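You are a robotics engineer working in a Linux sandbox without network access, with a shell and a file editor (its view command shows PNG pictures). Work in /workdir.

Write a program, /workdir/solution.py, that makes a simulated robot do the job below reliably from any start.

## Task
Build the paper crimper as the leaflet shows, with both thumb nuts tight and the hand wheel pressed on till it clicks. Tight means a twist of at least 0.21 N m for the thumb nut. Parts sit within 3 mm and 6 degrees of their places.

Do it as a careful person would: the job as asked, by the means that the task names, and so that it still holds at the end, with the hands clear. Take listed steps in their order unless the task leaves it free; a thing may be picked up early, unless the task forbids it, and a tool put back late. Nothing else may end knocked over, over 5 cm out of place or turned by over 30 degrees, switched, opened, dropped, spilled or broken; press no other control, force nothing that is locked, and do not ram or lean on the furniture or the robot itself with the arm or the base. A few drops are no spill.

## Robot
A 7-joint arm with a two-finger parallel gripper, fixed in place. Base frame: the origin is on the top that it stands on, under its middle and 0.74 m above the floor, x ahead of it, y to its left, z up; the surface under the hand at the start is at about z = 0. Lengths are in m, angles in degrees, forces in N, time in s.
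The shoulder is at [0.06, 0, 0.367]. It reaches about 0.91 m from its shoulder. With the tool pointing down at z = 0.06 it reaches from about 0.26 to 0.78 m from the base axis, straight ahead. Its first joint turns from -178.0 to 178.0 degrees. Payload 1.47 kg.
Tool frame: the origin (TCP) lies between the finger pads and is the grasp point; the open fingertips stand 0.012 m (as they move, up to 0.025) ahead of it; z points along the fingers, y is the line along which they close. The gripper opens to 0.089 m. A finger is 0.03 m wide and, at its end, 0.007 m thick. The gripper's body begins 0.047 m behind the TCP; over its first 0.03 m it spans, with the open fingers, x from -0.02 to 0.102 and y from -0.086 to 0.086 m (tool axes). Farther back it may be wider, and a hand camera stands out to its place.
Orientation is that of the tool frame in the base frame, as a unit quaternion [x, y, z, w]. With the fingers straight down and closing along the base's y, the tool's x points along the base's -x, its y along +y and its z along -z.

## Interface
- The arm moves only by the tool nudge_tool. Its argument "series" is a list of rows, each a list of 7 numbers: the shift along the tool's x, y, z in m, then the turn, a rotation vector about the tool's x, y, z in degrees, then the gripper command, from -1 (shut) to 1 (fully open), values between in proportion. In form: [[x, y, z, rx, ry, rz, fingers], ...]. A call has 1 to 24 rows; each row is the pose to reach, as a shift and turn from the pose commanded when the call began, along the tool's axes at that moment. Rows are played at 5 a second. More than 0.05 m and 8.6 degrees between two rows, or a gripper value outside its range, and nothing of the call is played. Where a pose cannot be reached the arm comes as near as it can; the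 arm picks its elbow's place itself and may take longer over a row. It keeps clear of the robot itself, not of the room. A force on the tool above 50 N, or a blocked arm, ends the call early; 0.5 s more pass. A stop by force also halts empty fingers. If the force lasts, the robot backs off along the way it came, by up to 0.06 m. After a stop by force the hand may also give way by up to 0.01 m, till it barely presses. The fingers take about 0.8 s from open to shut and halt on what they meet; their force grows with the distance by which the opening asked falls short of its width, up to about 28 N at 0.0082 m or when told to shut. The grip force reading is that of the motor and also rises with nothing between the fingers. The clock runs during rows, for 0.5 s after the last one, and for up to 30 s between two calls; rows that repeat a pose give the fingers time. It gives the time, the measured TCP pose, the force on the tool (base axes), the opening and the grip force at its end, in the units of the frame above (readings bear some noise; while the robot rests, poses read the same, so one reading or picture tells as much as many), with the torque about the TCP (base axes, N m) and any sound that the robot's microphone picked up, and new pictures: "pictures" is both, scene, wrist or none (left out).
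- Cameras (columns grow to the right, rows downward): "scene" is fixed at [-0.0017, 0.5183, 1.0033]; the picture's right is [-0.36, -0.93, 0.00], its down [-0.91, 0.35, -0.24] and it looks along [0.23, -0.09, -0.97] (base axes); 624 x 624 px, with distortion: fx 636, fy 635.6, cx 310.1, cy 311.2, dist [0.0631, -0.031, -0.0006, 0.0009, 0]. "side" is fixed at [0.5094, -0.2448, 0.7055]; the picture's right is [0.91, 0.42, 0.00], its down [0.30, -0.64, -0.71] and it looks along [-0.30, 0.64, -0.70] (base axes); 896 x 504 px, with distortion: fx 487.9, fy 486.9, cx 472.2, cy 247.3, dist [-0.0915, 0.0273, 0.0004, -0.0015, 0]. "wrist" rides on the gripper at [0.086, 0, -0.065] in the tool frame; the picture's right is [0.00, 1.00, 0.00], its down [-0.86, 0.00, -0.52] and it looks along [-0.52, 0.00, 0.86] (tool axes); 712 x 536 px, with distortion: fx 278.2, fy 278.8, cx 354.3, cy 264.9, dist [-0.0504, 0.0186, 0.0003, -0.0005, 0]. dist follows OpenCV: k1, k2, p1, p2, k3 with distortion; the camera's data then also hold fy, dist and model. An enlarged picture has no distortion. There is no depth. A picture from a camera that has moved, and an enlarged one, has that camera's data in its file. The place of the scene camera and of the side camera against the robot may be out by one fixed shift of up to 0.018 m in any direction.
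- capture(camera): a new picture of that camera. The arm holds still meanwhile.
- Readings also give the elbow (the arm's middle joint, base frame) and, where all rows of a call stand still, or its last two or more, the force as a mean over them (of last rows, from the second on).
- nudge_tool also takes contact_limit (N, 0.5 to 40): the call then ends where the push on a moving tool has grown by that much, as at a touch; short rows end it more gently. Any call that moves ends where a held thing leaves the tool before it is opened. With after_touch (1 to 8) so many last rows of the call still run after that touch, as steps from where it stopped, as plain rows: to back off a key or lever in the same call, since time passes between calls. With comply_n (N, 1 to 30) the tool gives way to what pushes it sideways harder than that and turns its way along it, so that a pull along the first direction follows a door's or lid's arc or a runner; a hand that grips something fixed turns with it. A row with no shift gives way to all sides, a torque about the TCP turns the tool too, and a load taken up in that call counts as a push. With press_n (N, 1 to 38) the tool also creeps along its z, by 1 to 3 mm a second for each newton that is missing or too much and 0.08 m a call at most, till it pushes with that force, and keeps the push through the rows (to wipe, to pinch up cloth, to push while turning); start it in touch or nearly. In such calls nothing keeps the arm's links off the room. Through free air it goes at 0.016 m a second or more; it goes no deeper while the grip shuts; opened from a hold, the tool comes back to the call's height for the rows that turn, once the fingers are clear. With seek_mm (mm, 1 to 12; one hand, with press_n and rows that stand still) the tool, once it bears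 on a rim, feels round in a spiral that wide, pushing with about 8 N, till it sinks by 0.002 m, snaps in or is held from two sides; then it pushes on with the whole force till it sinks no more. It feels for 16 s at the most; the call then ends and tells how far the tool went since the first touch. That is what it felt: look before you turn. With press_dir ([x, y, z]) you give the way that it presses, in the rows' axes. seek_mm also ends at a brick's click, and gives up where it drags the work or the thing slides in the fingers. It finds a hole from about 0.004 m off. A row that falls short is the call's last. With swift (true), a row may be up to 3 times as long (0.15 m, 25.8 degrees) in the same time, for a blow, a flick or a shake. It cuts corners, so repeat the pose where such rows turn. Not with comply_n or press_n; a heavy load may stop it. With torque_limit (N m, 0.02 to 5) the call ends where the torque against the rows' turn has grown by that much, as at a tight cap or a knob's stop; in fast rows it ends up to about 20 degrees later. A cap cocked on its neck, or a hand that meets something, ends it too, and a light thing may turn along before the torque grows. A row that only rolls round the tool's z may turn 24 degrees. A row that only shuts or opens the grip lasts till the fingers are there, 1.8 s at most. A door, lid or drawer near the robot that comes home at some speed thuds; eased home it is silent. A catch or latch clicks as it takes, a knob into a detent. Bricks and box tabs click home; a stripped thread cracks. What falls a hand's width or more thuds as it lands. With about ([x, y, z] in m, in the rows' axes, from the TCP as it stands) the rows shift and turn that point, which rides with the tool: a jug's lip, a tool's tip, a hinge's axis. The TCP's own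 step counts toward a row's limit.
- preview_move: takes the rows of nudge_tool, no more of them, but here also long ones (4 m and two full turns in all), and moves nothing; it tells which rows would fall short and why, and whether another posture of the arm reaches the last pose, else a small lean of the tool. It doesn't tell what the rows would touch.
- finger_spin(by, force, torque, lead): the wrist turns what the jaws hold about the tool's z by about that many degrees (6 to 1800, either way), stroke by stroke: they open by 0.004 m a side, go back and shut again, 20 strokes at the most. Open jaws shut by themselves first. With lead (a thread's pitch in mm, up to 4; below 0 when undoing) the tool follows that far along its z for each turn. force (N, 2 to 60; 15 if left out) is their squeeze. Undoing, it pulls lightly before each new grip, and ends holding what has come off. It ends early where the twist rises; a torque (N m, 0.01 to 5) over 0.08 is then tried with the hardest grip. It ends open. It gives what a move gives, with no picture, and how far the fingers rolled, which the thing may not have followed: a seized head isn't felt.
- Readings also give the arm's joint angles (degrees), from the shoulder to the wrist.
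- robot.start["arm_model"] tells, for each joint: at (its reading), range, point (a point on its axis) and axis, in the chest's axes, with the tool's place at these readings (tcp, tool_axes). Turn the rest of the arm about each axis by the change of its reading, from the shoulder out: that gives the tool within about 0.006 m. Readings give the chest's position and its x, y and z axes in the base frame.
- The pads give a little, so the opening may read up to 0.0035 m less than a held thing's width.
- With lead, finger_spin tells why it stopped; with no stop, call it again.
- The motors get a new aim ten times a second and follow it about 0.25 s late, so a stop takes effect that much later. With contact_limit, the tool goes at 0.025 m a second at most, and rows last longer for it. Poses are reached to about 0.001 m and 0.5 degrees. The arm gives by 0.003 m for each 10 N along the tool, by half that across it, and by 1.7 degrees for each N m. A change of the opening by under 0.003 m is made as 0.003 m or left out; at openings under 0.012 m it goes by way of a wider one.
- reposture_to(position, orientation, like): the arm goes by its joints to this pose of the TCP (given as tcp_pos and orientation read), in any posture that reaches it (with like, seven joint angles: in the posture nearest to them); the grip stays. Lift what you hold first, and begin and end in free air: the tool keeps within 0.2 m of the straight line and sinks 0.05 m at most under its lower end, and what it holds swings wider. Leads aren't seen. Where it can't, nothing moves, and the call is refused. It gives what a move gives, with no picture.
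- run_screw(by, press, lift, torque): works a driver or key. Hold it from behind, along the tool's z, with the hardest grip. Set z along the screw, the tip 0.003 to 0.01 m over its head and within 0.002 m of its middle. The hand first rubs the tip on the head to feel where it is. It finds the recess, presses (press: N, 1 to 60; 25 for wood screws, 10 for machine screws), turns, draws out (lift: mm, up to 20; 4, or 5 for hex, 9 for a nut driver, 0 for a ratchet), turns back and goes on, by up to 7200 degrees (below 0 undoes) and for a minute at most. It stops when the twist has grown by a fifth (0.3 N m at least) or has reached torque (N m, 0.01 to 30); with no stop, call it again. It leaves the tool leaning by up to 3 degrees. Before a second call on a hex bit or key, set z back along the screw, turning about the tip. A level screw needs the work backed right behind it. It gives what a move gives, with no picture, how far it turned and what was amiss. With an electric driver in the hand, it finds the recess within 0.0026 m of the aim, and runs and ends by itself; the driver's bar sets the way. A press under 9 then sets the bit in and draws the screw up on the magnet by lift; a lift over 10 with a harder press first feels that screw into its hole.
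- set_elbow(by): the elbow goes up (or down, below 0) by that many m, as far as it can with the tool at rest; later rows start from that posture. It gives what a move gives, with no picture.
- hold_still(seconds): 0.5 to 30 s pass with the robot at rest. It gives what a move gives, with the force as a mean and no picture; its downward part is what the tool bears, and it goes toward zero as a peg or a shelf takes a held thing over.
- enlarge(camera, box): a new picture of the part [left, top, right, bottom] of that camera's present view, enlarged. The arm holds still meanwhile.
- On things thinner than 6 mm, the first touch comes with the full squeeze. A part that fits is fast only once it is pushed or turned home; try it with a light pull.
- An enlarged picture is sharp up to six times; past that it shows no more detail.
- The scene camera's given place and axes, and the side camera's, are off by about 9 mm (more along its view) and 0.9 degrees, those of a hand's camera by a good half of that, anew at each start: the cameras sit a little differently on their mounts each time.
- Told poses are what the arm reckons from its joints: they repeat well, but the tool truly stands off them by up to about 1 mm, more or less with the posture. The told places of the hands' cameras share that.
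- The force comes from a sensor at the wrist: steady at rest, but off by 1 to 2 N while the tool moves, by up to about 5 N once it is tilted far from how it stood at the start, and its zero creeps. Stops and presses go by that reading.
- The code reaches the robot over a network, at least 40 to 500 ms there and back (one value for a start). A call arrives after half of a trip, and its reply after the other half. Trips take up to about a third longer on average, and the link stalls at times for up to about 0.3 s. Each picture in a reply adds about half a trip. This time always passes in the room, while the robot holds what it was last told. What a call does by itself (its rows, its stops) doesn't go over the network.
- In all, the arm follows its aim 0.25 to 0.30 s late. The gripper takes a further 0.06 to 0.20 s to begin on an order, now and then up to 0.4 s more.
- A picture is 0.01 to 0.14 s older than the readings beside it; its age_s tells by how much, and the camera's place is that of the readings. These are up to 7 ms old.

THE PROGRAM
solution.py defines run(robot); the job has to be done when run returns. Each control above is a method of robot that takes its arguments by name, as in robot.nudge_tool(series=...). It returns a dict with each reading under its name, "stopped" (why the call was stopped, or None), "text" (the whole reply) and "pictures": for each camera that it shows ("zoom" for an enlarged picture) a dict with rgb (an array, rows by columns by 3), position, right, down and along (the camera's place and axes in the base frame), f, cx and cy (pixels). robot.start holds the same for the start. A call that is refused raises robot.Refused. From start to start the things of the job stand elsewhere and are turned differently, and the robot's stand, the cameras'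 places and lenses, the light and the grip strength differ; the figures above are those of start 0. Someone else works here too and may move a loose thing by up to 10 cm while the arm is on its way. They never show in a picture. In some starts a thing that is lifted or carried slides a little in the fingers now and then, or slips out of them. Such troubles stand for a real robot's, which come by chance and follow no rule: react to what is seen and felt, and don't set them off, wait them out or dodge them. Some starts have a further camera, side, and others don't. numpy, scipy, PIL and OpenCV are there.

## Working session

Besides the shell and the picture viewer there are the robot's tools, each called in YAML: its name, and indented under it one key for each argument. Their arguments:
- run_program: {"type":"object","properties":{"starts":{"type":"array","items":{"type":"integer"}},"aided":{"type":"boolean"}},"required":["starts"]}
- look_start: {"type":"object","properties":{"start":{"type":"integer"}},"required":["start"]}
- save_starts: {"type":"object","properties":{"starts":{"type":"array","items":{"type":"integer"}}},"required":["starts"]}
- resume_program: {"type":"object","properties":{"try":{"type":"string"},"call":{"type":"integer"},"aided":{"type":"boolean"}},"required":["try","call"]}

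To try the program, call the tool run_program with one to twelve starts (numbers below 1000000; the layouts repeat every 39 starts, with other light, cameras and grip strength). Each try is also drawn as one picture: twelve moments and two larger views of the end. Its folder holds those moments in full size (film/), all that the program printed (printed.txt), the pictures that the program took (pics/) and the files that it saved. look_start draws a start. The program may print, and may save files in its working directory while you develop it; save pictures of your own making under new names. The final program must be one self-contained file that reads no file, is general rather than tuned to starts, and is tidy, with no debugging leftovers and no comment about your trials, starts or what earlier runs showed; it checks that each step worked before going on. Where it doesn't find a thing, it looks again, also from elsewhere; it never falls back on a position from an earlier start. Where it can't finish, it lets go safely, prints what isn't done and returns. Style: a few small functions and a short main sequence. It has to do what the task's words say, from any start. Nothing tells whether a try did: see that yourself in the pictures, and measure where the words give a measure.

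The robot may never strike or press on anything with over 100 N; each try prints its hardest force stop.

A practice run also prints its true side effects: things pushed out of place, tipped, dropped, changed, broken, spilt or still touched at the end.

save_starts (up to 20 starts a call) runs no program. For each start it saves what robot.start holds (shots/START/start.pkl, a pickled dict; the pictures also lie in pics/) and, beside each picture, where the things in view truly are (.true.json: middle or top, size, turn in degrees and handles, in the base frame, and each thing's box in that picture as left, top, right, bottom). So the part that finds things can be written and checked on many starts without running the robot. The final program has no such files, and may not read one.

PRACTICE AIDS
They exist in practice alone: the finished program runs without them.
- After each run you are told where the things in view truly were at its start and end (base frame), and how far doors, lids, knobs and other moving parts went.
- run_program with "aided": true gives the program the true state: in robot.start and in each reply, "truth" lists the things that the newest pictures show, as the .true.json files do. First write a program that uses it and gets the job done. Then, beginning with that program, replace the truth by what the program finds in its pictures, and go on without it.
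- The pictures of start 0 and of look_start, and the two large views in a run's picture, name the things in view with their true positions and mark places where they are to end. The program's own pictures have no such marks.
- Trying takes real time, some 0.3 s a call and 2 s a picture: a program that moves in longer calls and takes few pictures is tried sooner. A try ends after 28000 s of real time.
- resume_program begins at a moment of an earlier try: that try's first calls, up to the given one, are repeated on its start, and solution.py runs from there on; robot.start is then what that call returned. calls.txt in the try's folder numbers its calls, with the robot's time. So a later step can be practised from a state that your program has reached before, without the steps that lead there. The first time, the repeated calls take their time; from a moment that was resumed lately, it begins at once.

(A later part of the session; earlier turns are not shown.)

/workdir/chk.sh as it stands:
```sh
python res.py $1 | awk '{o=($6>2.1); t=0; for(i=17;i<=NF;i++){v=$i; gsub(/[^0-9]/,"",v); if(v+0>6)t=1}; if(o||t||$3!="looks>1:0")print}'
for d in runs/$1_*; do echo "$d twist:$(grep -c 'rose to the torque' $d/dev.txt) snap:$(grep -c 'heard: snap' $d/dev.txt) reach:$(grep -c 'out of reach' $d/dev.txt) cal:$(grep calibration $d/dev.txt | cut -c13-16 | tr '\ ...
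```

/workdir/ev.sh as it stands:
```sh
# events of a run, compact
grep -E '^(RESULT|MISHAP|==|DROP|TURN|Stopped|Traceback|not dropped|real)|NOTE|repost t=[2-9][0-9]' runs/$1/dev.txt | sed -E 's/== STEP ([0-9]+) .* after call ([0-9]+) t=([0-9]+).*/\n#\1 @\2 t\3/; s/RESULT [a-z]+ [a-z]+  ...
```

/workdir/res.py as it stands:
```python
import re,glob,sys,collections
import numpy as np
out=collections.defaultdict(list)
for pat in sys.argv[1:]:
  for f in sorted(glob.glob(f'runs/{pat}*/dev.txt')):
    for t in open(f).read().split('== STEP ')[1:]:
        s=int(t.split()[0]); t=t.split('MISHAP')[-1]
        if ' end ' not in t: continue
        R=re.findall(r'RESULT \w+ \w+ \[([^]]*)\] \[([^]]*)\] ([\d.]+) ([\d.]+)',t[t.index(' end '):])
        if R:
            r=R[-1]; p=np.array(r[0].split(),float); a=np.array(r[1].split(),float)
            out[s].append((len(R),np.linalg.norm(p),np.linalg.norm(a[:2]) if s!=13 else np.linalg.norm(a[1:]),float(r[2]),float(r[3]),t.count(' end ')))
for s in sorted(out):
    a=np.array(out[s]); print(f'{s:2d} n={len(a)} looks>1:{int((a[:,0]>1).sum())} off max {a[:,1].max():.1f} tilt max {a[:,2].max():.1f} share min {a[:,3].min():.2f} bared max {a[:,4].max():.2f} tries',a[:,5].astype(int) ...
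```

run_program:
  starts: [400,401,402,403,404,405,406,407,408,409]

```text
start 400: the program ran to its end; ended at 1344 s after 481 calls; force stops 0; side effects: none; picture: runs/027_start400/film.png
truly, at the start (base frame, m): crimper frame middle [0.243, 0.344, 0.065], turned -83.0 degrees; brass saddle middle [0.2, 0.63, 0.012], turned -90.0 degrees; brass saddle middle [0.27, 0.51, 0.012], turned -90.0 degrees; white spacer middle [0.27, 0.69, 0.022], turned -90.0 degrees; white spacer middle [0.27, 0.57, 0.022], turned -90.0 degrees; black keeper middle [0.2, 0.51, 0.013], turned -90.0 degrees; black keeper middle [0.2, 0.69, 0.013], turned -90.0 degrees; drive roller middle [0.201, 0.084, 0.022], turned 180.0 degrees; top roller middle [0.274, 0.095, 0.022], turned 180.0 degrees; feed table middle [0.412, 0.681, 0.02], turned -87.0 degrees; feed table middle [0.35, 0.535, 0.022], turned -90.0 degrees; crimper bridge middle [0.36, 0.117, 0.018], turned -90.0 degrees; thumb nut middle [0.27, 0.63, 0.012], turned 180.0 degrees; thumb nut middle [0.2, 0.57, 0.012], turned 180.0 degrees; hand wheel middle [0.358, -0.014, 0.029], turned 180.0 degrees; bearing tray middle [0.28, 0.6, 0.006], turned -90.0 degrees
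truly, at the end (base frame, m): crimper frame middle [0.243, 0.345, 0.065], turned -83.0 degrees; brass saddle middle [0.252, 0.265, 0.044], turned -83.0 degrees; brass saddle middle [0.233, 0.424, 0.044], turned 97.0 degrees; white spacer middle [0.233, 0.424, 0.07], turned 97.0 degrees; white spacer middle [0.252, 0.265, 0.07], turned -83.0 degrees; black keeper middle [0.233, 0.424, 0.098], turned 97.0 degrees; black keeper middle [0.252, 0.265, 0.098], turned -83.0 degrees; drive roller middle [0.244, 0.333, 0.052], turned -173.0 degrees; top roller middle [0.243, 0.345, 0.088], turned -173.0 degrees; feed table middle [0.199, 0.339, 0.074], turned 97.0 degrees; feed table middle [0.287, 0.35, 0.074], turned -83.0 degrees; crimper bridge middle [0.243, 0.346, 0.122], turned -83.0 degrees; thumb nut middle [0.232, 0.263, 0.123], turned 95.0 degrees; thumb nut middle [0.254, 0.426, 0.123], turned -108.0 degrees; hand wheel middle [0.256, 0.236, 0.052], turned -173.0 degrees

start 401: the program ran to its end; ended at 1244 s after 493 calls; force stops 0; side effects: none; picture: runs/027_start401/film.png
truly, at the start (base frame, m): crimper frame middle [0.234, 0.288, 0.065], turned -95.0 degrees; brass saddle middle [0.2, 0.58, 0.012], turned -90.0 degrees; brass saddle middle [0.27, 0.46, 0.012], turned -90.0 degrees; white spacer middle [0.27, 0.64, 0.022], turned -90.0 degrees; white spacer middle [0.27, 0.52, 0.022], turned -90.0 degrees; black keeper middle [0.2, 0.46, 0.013], turned -90.0 degrees; black keeper middle [0.2, 0.64, 0.013], turned -90.0 degrees; drive roller middle [0.201, 0.034, 0.022], turned 180.0 degrees; top roller middle [0.274, 0.045, 0.022], turned 180.0 degrees; feed table middle [0.369, 0.618, 0.022], turned 165.0 degrees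; feed table middle [0.35, 0.485, 0.022], turned -90.0 degrees; crimper bridge middle [0.36, 0.067, 0.018], turned -90.0 degrees; thumb nut middle [0.27, 0.58, 0.012], turned 180.0 degrees; thumb nut middle [0.2, 0.52, 0.012], turned 180.0 degrees; hand wheel middle [0.358, -0.064, 0.029], turned 180.0 degrees; crimper leaflet middle [0.556, 0.301, 0.133], turned -88.0 degrees
truly, at the end (base frame, m): crimper frame middle [0.234, 0.288, 0.065], turned -94.0 degrees; brass saddle middle [0.24, 0.368, 0.044], turned 86.0 degrees; brass saddle middle [0.228, 0.208, 0.044], turned -94.0 degrees; white spacer middle [0.241, 0.368, 0.07], turned 86.0 degrees; white spacer middle [0.228, 0.208, 0.07], turned -94.0 degrees; black keeper middle [0.24, 0.367, 0.098], turned 86.0 degrees; black keeper middle [0.228, 0.208, 0.098], turned -94.0 degrees; drive roller middle [0.234, 0.278, 0.052], turned 176.0 degrees; top roller middle [0.235, 0.288, 0.088], turned 176.0 degrees; feed table middle [0.189, 0.291, 0.074], turned 86.0 degrees; feed table middle [0.279, 0.285, 0.074], turned -94.0 degrees; crimper bridge middle [0.235, 0.288, 0.122], turned -94.0 degrees; thumb nut middle [0.26, 0.366, 0.123], turned -96.0 degrees; thumb nut middle [0.208, 0.21, 0.123], turned 83.0 degrees; hand wheel middle [0.227, 0.18, 0.052], turned 176.0 degrees; bearing tray middle [0.28, 0.55, 0.006], turned -90.0 degrees

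start 402: the program ran to its end; ended at 1323 s after 462 calls; force stops 0; side effects: none; picture: runs/027_start402/film.png
truly, at the start (base frame, m): crimper frame middle [0.242, 0.334, 0.065], turned -90.0 degrees; brass saddle middle [0.2, 0.63, 0.012], turned -90.0 degrees; brass saddle middle [0.27, 0.51, 0.012], turned -90.0 degrees; white spacer middle [0.27, 0.69, 0.022], turned -90.0 degrees; white spacer middle [0.27, 0.57, 0.022], turned -90.0 degrees; black keeper middle [0.2, 0.51, 0.013], turned -90.0 degrees; black keeper middle [0.2, 0.69, 0.013], turned -90.0 degrees; drive roller middle [0.201, 0.084, 0.022], turned 180.0 degrees; top roller middle [0.274, 0.095, 0.022], turned 180.0 degrees; feed table middle [0.383, 0.688, 0.022], turned 125.0 degrees; feed table middle [0.35, 0.535, 0.022], turned -90.0 degrees; crimper bridge middle [0.36, 0.117, 0.018], turned -90.0 degrees; thumb nut middle [0.27, 0.63, 0.012], turned 180.0 degrees; thumb nut middle [0.2, 0.57, 0.012], turned 180.0 degrees; hand wheel middle [0.358, -0.014, 0.029], turned 180.0 degrees; crimper leaflet middle [0.55, 0.367, 0.133], turned -88.0 degrees
truly, at the end (base frame, m): crimper frame middle [0.241, 0.334, 0.065], turned -90.0 degrees; brass saddle middle [0.241, 0.253, 0.044], turned -91.0 degrees; brass saddle middle [0.242, 0.414, 0.044], turned 90.0 degrees; white spacer middle [0.241, 0.254, 0.07], turned -90.0 degrees; white spacer middle [0.242, 0.414, 0.07], turned 90.0 degrees; black keeper middle [0.242, 0.414, 0.098], turned 90.0 degrees; black keeper middle [0.241, 0.254, 0.098], turned -90.0 degrees; drive roller middle [0.242, 0.323, 0.052], turned 179.0 degrees; top roller middle [0.242, 0.334, 0.088], turned 180.0 degrees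; feed table middle [0.287, 0.334, 0.074], turned 90.0 degrees; feed table middle [0.197, 0.334, 0.074], turned 89.0 degrees; crimper bridge middle [0.242, 0.333, 0.122], turned -90.0 degrees; thumb nut middle [0.262, 0.413, 0.123], turned -93.0 degrees; thumb nut middle [0.221, 0.254, 0.123], turned 61.0 degrees; hand wheel middle [0.241, 0.225, 0.052], turned 179.0 degrees

start 403: the program ran to its end; ended at 1141 s after 468 calls; force stops 0; side effects: none; picture: runs/027_start403/film.png
truly, at the start (base frame, m): crimper frame middle [0.245, 0.345, 0.065], turned -90.0 degrees; brass saddle middle [0.193, 0.627, 0.012], turned -88.0 degrees; brass saddle middle [0.267, 0.509, 0.012], turned -88.0 degrees; white spacer middle [0.261, 0.689, 0.022], turned -88.0 degrees; white spacer middle [0.265, 0.569, 0.022], turned -88.0 degrees; black keeper middle [0.197, 0.507, 0.013], turned -88.0 degrees; black keeper middle [0.191, 0.686, 0.013], turned -88.0 degrees; drive roller middle [0.201, 0.084, 0.022], turned 180.0 degrees; top roller middle [0.274, 0.095, 0.022], turned 180.0 degrees; feed table middle [0.437, 0.631, 0.01], turned -86.0 degrees; feed table middle [0.368, 0.509, 0.022], turned 130.0 degrees; crimper bridge middle [0.36, 0.117, 0.018], turned -90.0 degrees; thumb nut middle [0.263, 0.629, 0.012], turned -178.0 degrees; thumb nut middle [0.195, 0.567, 0.012], turned -178.0 degrees; hand wheel middle [0.358, -0.014, 0.029], turned 180.0 degrees; crimper leaflet middle [0.535, 0.355, 0.133], turned -90.0 degrees
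truly, at the end (base frame, m): crimper frame middle [0.245, 0.345, 0.065], turned -90.0 degrees; brass saddle middle [0.245, 0.425, 0.044], turned 90.0 degrees; brass saddle middle [0.245, 0.265, 0.044], turned -90.0 degrees; white spacer middle [0.245, 0.425, 0.07], turned 90.0 degrees; white spacer middle [0.245, 0.265, 0.07], turned -90.0 degrees; black keeper middle [0.245, 0.265, 0.098], turned -90.0 degrees; black keeper middle [0.245, 0.425, 0.098], turned 90.0 degrees; drive roller middle [0.245, 0.334, 0.052], turned -180.0 degrees; top roller middle [0.246, 0.344, 0.088], turned -180.0 degrees; feed table middle [0.29, 0.346, 0.074], turned -90.0 degrees; feed table middle [0.2, 0.345, 0.074], turned -90.0 degrees; crimper bridge middle [0.246, 0.344, 0.122], turned -90.0 degrees; thumb nut middle [0.265, 0.425, 0.123], turned -87.0 degrees; thumb nut middle [0.225, 0.265, 0.123], turned 95.0 degrees; hand wheel middle [0.245, 0.236, 0.052], turned -180.0 degrees

start 404: the program ran to its end; ended at 1246 s after 511 calls; force stops 0; side effects: none; picture: runs/027_start404/film.png
truly, at the start (base frame, m): crimper frame middle [0.263, 0.241, 0.065], turned -90.0 degrees; brass saddle middle [0.2, 0.53, 0.012], turned -90.0 degrees; brass saddle middle [0.27, 0.41, 0.012], turned -90.0 degrees; white spacer middle [0.27, 0.59, 0.022], turned -90.0 degrees; white spacer middle [0.27, 0.47, 0.022], turned -90.0 degrees; black keeper middle [0.2, 0.41, 0.013], turned -90.0 degrees; black keeper middle [0.2, 0.59, 0.013], turned -90.0 degrees; drive roller middle [0.202, -0.019, 0.022], turned 179.0 degrees; top roller middle [0.275, -0.009, 0.022], turned 179.0 degrees; feed table middle [0.124, 0.499, 0.017], turned -63.0 degrees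; feed table middle [0.381, 0.496, 0.022], turned -88.0 degrees; crimper bridge middle [0.362, 0.012, 0.018], turned -91.0 degrees; thumb nut middle [0.27, 0.53, 0.012], turned 180.0 degrees; thumb nut middle [0.2, 0.47, 0.012], turned 180.0 degrees; hand wheel middle [0.358, -0.119, 0.029], turned 179.0 degrees; crimper leaflet middle [0.552, 0.246, 0.133], turned -87.0 degrees
truly, at the end (base frame, m): crimper frame middle [0.262, 0.24, 0.065], turned -90.0 degrees; brass saddle middle [0.263, 0.321, 0.044], turned 90.0 degrees; brass saddle middle [0.262, 0.16, 0.044], turned -90.0 degrees; white spacer middle [0.263, 0.321, 0.07], turned 90.0 degrees; white spacer middle [0.263, 0.161, 0.07], turned -90.0 degrees; black keeper middle [0.263, 0.32, 0.098], turned 90.0 degrees; black keeper middle [0.263, 0.16, 0.098], turned -90.0 degrees; drive roller middle [0.263, 0.231, 0.052], turned 180.0 degrees; top roller middle [0.263, 0.241, 0.088], turned 0.0 degrees; feed table middle [0.307, 0.241, 0.074], turned -90.0 degrees; feed table middle [0.218, 0.241, 0.074], turned 90.0 degrees; crimper bridge middle [0.263, 0.241, 0.122], turned -91.0 degrees; thumb nut middle [0.242, 0.16, 0.123], turned 86.0 degrees; thumb nut middle [0.283, 0.32, 0.123], turned -94.0 degrees; hand wheel middle [0.262, 0.133, 0.052], turned 180.0 degrees; bearing tray middle [0.28, 0.5, 0.006], turned -90.0 degrees

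start 405: the program ran to its end; ended at 1223 s after 456 calls; force stops 0; side effects: none; picture: runs/027_start405/film.png
truly, at the start (base frame, m): crimper frame middle [0.25, 0.336, 0.065], turned -85.0 degrees; brass saddle middle [0.2, 0.63, 0.012], turned -90.0 degrees; brass saddle middle [0.27, 0.51, 0.012], turned -90.0 degrees; white spacer middle [0.27, 0.69, 0.022], turned -90.0 degrees; white spacer middle [0.27, 0.57, 0.022], turned -90.0 degrees; black keeper middle [0.2, 0.51, 0.013], turned -90.0 degrees; black keeper middle [0.2, 0.69, 0.013], turned -90.0 degrees; drive roller middle [0.201, 0.084, 0.022], turned 180.0 degrees; top roller middle [0.274, 0.095, 0.022], turned 180.0 degrees; feed table middle [0.433, 0.617, 0.018], turned 3.0 degrees; feed table middle [0.115, 0.611, 0.017], turned 160.0 degrees; crimper bridge middle [0.36, 0.117, 0.018], turned -90.0 degrees; thumb nut middle [0.27, 0.63, 0.012], turned 180.0 degrees; thumb nut middle [0.2, 0.57, 0.012], turned 180.0 degrees; hand wheel middle [0.358, -0.014, 0.029], turned 180.0 degrees; roller tray middle [0.285, 0.087, 0.01], turned -90.0 degrees
truly, at the end (base frame, m): crimper frame middle [0.25, 0.336, 0.065], turned -85.0 degrees; brass saddle middle [0.243, 0.417, 0.044], turned 95.0 degrees; brass saddle middle [0.256, 0.257, 0.044], turned -86.0 degrees; white spacer middle [0.256, 0.256, 0.07], turned -85.0 degrees; white spacer middle [0.243, 0.417, 0.07], turned 95.0 degrees; black keeper middle [0.242, 0.416, 0.098], turned 95.0 degrees; black keeper middle [0.256, 0.257, 0.098], turned -85.0 degrees; drive roller middle [0.251, 0.325, 0.052], turned -175.0 degrees; top roller middle [0.25, 0.336, 0.088], turned -175.0 degrees; feed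 table middle [0.205, 0.333, 0.074], turned -85.0 degrees; feed table middle [0.294, 0.341, 0.074], turned 95.0 degrees; crimper bridge middle [0.25, 0.336, 0.122], turned -85.0 degrees; thumb nut middle [0.263, 0.418, 0.123], turned -81.0 degrees; thumb nut middle [0.236, 0.255, 0.123], turned 70.0 degrees; hand wheel middle [0.259, 0.228, 0.052], turned -175.0 degrees

start 406: the program ran to its end; ended at 1188 s after 455 calls; force stops 0; side effects: none; picture: runs/027_start406/film.png
truly, at the start (base frame, m): crimper frame middle [0.262, 0.241, 0.065], turned -83.0 degrees; brass saddle middle [0.2, 0.53, 0.012], turned -90.0 degrees; brass saddle middle [0.27, 0.41, 0.012], turned -90.0 degrees; white spacer middle [0.27, 0.59, 0.022], turned -90.0 degrees; white spacer middle [0.27, 0.47, 0.022], turned -90.0 degrees; black keeper middle [0.2, 0.41, 0.013], turned -90.0 degrees; black keeper middle [0.2, 0.59, 0.013], turned -90.0 degrees; drive roller middle [0.201, -0.016, 0.022], turned 180.0 degrees; top roller middle [0.274, -0.005, 0.022], turned 180.0 degrees; feed table middle [0.41, 0.557, 0.021], turned 133.0 degrees; feed table middle [0.381, 0.416, 0.022], turned -63.0 degrees; crimper bridge middle [0.36, 0.017, 0.018], turned -90.0 degrees; thumb nut middle [0.27, 0.53, 0.012], turned 180.0 degrees; thumb nut middle [0.2, 0.47, 0.012], turned 180.0 degrees; hand wheel middle [0.358, -0.114, 0.029], turned 180.0 degrees; bearing tray middle [0.28, 0.5, 0.006], turned -90.0 degrees
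truly, at the end (base frame, m): crimper frame middle [0.262, 0.241, 0.065], turned -83.0 degrees; brass saddle middle [0.253, 0.321, 0.044], turned 97.0 degrees; brass saddle middle [0.271, 0.162, 0.044], turned -83.0 degrees; white spacer middle [0.253, 0.321, 0.07], turned 97.0 degrees; white spacer middle [0.272, 0.162, 0.07], turned -83.0 degrees; black keeper middle [0.253, 0.32, 0.098], turned 96.0 degrees; black keeper middle [0.271, 0.162, 0.098], turned -83.0 degrees; drive roller middle [0.264, 0.23, 0.052], turned -173.0 degrees; top roller middle [0.262, 0.241, 0.088], turned 7.0 degrees; feed table middle [0.218, 0.235, 0.074], turned -83.0 degrees; feed table middle [0.306, 0.247, 0.074], turned -84.0 degrees; crimper bridge middle [0.263, 0.242, 0.122], turned -83.0 degrees; thumb nut middle [0.251, 0.159, 0.123], turned 99.0 degrees; thumb nut middle [0.273, 0.323, 0.123], turned -81.0 degrees; hand wheel middle [0.275, 0.133, 0.052], turned -173.0 degrees; bearing tray middle [0.28, 0.5, 0.006], turned -90.0 degrees

start 407: the program ran to its end; ended at 1144 s after 462 calls; force stops 0; side effects: none; picture: runs/027_start407/film.png
truly, at the start (base frame, m): crimper frame middle [0.23, 0.3, 0.065], turned -87.0 degrees; brass saddle middle [0.2, 0.58, 0.012], turned -90.0 degrees; brass saddle middle [0.27, 0.46, 0.012], turned -90.0 degrees; white spacer middle [0.27, 0.64, 0.022], turned -90.0 degrees; white spacer middle [0.27, 0.52, 0.022], turned -90.0 degrees; black keeper middle [0.2, 0.46, 0.013], turned -90.0 degrees; black keeper middle [0.2, 0.64, 0.013], turned -90.0 degrees; drive roller middle [0.198, 0.043, 0.022], turned -179.0 degrees; top roller middle [0.27, 0.055, 0.022], turned -179.0 degrees; feed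 table middle [0.367, 0.63, 0.022], turned 127.0 degrees; feed table middle [0.352, 0.497, 0.022], turned 104.0 degrees; crimper bridge middle [0.356, 0.078, 0.018], turned -89.0 degrees; thumb nut middle [0.27, 0.58, 0.012], turned 180.0 degrees; thumb nut middle [0.2, 0.52, 0.012], turned 180.0 degrees; hand wheel middle [0.356, -0.053, 0.029], turned -179.0 degrees
truly, at the end (base frame, m): crimper frame middle [0.23, 0.3, 0.065], turned -87.0 degrees; brass saddle middle [0.226, 0.38, 0.044], turned 93.0 degrees; brass saddle middle [0.235, 0.22, 0.044], turned -87.0 degrees; white spacer middle [0.226, 0.38, 0.07], turned 93.0 degrees; white spacer middle [0.235, 0.22, 0.07], turned -87.0 degrees; black keeper middle [0.226, 0.38, 0.098], turned 93.0 degrees; black keeper middle [0.235, 0.22, 0.098], turned -87.0 degrees; drive roller middle [0.231, 0.288, 0.052], turned -177.0 degrees; top roller middle [0.231, 0.301, 0.088], turned -177.0 degrees; feed table middle [0.186, 0.298, 0.074], turned -87.0 degrees; feed table middle [0.275, 0.303, 0.074], turned 93.0 degrees; crimper bridge middle [0.231, 0.3, 0.122], turned -87.0 degrees; thumb nut middle [0.214, 0.219, 0.123], turned 89.0 degrees; thumb nut middle [0.246, 0.381, 0.123], turned -112.0 degrees; hand wheel middle [0.236, 0.191, 0.052], turned -177.0 degrees; bearing tray middle [0.28, 0.55, 0.006], turned -90.0 degrees

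start 408: the program ran to its end; ended at 1232 s after 476 calls; force stops 0; side effects: none; picture: runs/027_start408/film.png
truly, at the start (base frame, m): crimper frame middle [0.255, 0.244, 0.065], turned -85.0 degrees; brass saddle middle [0.192, 0.532, 0.012], turned -91.0 degrees; brass saddle middle [0.26, 0.411, 0.012], turned -91.0 degrees; white spacer middle [0.263, 0.591, 0.022], turned -91.0 degrees; white spacer middle [0.261, 0.471, 0.022], turned -91.0 degrees; black keeper middle [0.19, 0.412, 0.013], turned -91.0 degrees; black keeper middle [0.193, 0.592, 0.013], turned -91.0 degrees; drive roller middle [0.201, -0.016, 0.022], turned 180.0 degrees; top roller middle [0.274, -0.005, 0.022], turned 180.0 degrees; feed table middle [0.342, 0.565, 0.022], turned -91.0 degrees; feed table middle [0.446, 0.53, 0.016], turned -152.0 degrees; crimper bridge middle [0.36, 0.017, 0.018], turned -90.0 degrees; thumb nut middle [0.262, 0.531, 0.012], turned 179.0 degrees; thumb nut middle [0.191, 0.472, 0.012], turned 179.0 degrees; hand wheel middle [0.358, -0.114, 0.029], turned 180.0 degrees; crimper leaflet middle [0.563, 0.235, 0.133], turned -93.0 degrees
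truly, at the end (base frame, m): crimper frame middle [0.254, 0.244, 0.065], turned -85.0 degrees; brass saddle middle [0.261, 0.164, 0.044], turned -85.0 degrees; brass saddle middle [0.247, 0.324, 0.044], turned 95.0 degrees; white spacer middle [0.248, 0.324, 0.07], turned 95.0 degrees; white spacer middle [0.261, 0.164, 0.07], turned -85.0 degrees; black keeper middle [0.248, 0.323, 0.098], turned 94.0 degrees; black keeper middle [0.261, 0.164, 0.098], turned -85.0 degrees; drive roller middle [0.255, 0.233, 0.052], turned -175.0 degrees; top roller middle [0.254, 0.244, 0.088], turned 5.0 degrees; feed table middle [0.21, 0.24, 0.074], turned 95.0 degrees; feed table middle [0.3, 0.248, 0.074], turned -85.0 degrees; crimper bridge middle [0.255, 0.245, 0.122], turned -85.0 degrees; thumb nut middle [0.268, 0.325, 0.123], turned -89.0 degrees; thumb nut middle [0.241, 0.162, 0.123], turned 68.0 degrees; hand wheel middle [0.264, 0.136, 0.052], turned -175.0 degrees; bearing tray middle [0.272, 0.501, 0.006], turned -91.0 degrees

start 409: the program ran to its end; ended at 1167 s after 459 calls; force stops 0; side effects: none; picture: runs/027_start409/film.png
truly, at the start (base frame, m): crimper frame middle [0.24, 0.352, 0.065], turned -88.0 degrees; brass saddle middle [0.2, 0.63, 0.012], turned -90.0 degrees; brass saddle middle [0.27, 0.51, 0.012], turned -90.0 degrees; white spacer middle [0.27, 0.69, 0.022], turned -90.0 degrees; white spacer middle [0.27, 0.57, 0.022], turned -90.0 degrees; black keeper middle [0.2, 0.51, 0.013], turned -90.0 degrees; black keeper middle [0.2, 0.69, 0.013], turned -90.0 degrees; drive roller middle [0.197, 0.102, 0.022], turned 176.0 degrees; top roller middle [0.271, 0.108, 0.022], turned 176.0 degrees;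 feed table middle [0.339, 0.607, 0.022], turned -101.0 degrees; feed table middle [0.374, 0.425, 0.017], turned 84.0 degrees; crimper bridge middle [0.358, 0.125, 0.018], turned -94.0 degrees; thumb nut middle [0.27, 0.63, 0.012], turned 180.0 degrees; thumb nut middle [0.2, 0.57, 0.012], turned 180.0 degrees; hand wheel middle [0.348, -0.005, 0.029], turned 176.0 degrees; bearing tray middle [0.28, 0.6, 0.006], turned -90.0 degrees
truly, at the end (base frame, m): crimper frame middle [0.24, 0.351, 0.065], turned -88.0 degrees; brass saddle middle [0.237, 0.432, 0.044], turned 92.0 degrees; brass saddle middle [0.242, 0.272, 0.044], turned -88.0 degrees; white spacer middle [0.237, 0.432, 0.07], turned 92.0 degrees; white spacer middle [0.242, 0.272, 0.07], turned -88.0 degrees; black keeper middle [0.237, 0.431, 0.098], turned 92.0 degrees; black keeper middle [0.242, 0.272, 0.098], turned -88.0 degrees; drive roller middle [0.239, 0.341, 0.052], turned -178.0 degrees; top roller middle [0.24, 0.352, 0.088], turned -178.0 degrees; feed table middle [0.195, 0.35, 0.074], turned 91.0 degrees; feed table middle [0.284, 0.353, 0.074], turned 92.0 degrees; crimper bridge middle [0.239, 0.352, 0.122], turned -88.0 degrees; thumb nut middle [0.257, 0.432, 0.123], turned -84.0 degrees; thumb nut middle [0.222, 0.271, 0.123], turned 66.0 degrees; hand wheel middle [0.242, 0.243, 0.052], turned -178.0 degrees; roller tray middle [0.281, 0.1, 0.01], turned -94.0 degrees
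```

```bash
cd /workdir && sh chk.sh 027 2>&1 | head -80; wc -l src/*.py; ls
```

```text
runs/027_start400 twist:2 snap:1 reach:0 cal:1.53 
runs/027_start401 twist:2 snap:1 reach:0 cal:1.61 
#11 @371 t710|M:is not where it was seen|R[ 0.41 -0.29 1.03]0.94,0.08
runs/027_start402 twist:2 snap:1 reach:0 cal:1.47 
runs/027_start403 twist:2 snap:1 reach:0 cal:2.84 
runs/027_start404 twist:2 snap:1 reach:2 cal:1.23 
#2 @147 t280| [171] NOTE out of reach, approached as far as the arm can: row 1 (row 1: joint 1 at its end (1 is at the shoulder); short by 0.003 m and 0.0 degrees)| [174] NOTE out of reach, approached as far as the arm can: row 3 (row 3: joint 1 at its end (1 is at the shoulder); short by 0.004 m and 0.0 degrees)|R[-0.78 0.51 -0.25]0.78,0.62
runs/027_start405 twist:2 snap:1 reach:0 cal:1.15 
runs/027_start406 twist:2 snap:1 reach:0 cal:1.14 
runs/027_start407 twist:2 snap:1 reach:0 cal:2.60 
runs/027_start408 twist:2 snap:1 reach:0 cal:2.59 
runs/027_start409 twist:2 snap:1 reach:0 cal:1.56 
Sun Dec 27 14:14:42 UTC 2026
  167 src/10_geom.py
  108 src/20_parts.py
  210 src/30_vision.py
  154 src/35_search.py
  167 src/40_arm.py
   38 src/45_plan.py
  180 src/50_bench.py
  322 src/55_job.py
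 1346 total
best.sh
build.sh
chk.sh
dev.py
devlog.py
dl.py
drop.py
dv.py
ed.py
ev.sh
final.py
frame0.pkl
frame1.pkl
hd.py
ins.pkl
ins.py
ins2.py
lib.py
m2.py
m3.py
m4.py
m5.py
m_frame.py
meas.py
mont.py
mounts.pkl
names.py
old_final.py
ortho.py
pics
res.py
runs
scen.py
shots
solution.py
src
src_023
st.sh
start0
t_a.py
t_b.py
t_b2.py
t_cnt.py
t_cnt2.py
t_col.py
t_det.py
t_det2.py
t_ex.py
t_fit.py
t_fr.py
t_grip.py
t_k.py
t_n.py
t_near.py
t_r.py
t_share.py
t_share2.py
t_sl.py
t_w.py
t_wb.py
tab.py
tab.txt
x1.py
x2.py
x3.py
x4.py
```

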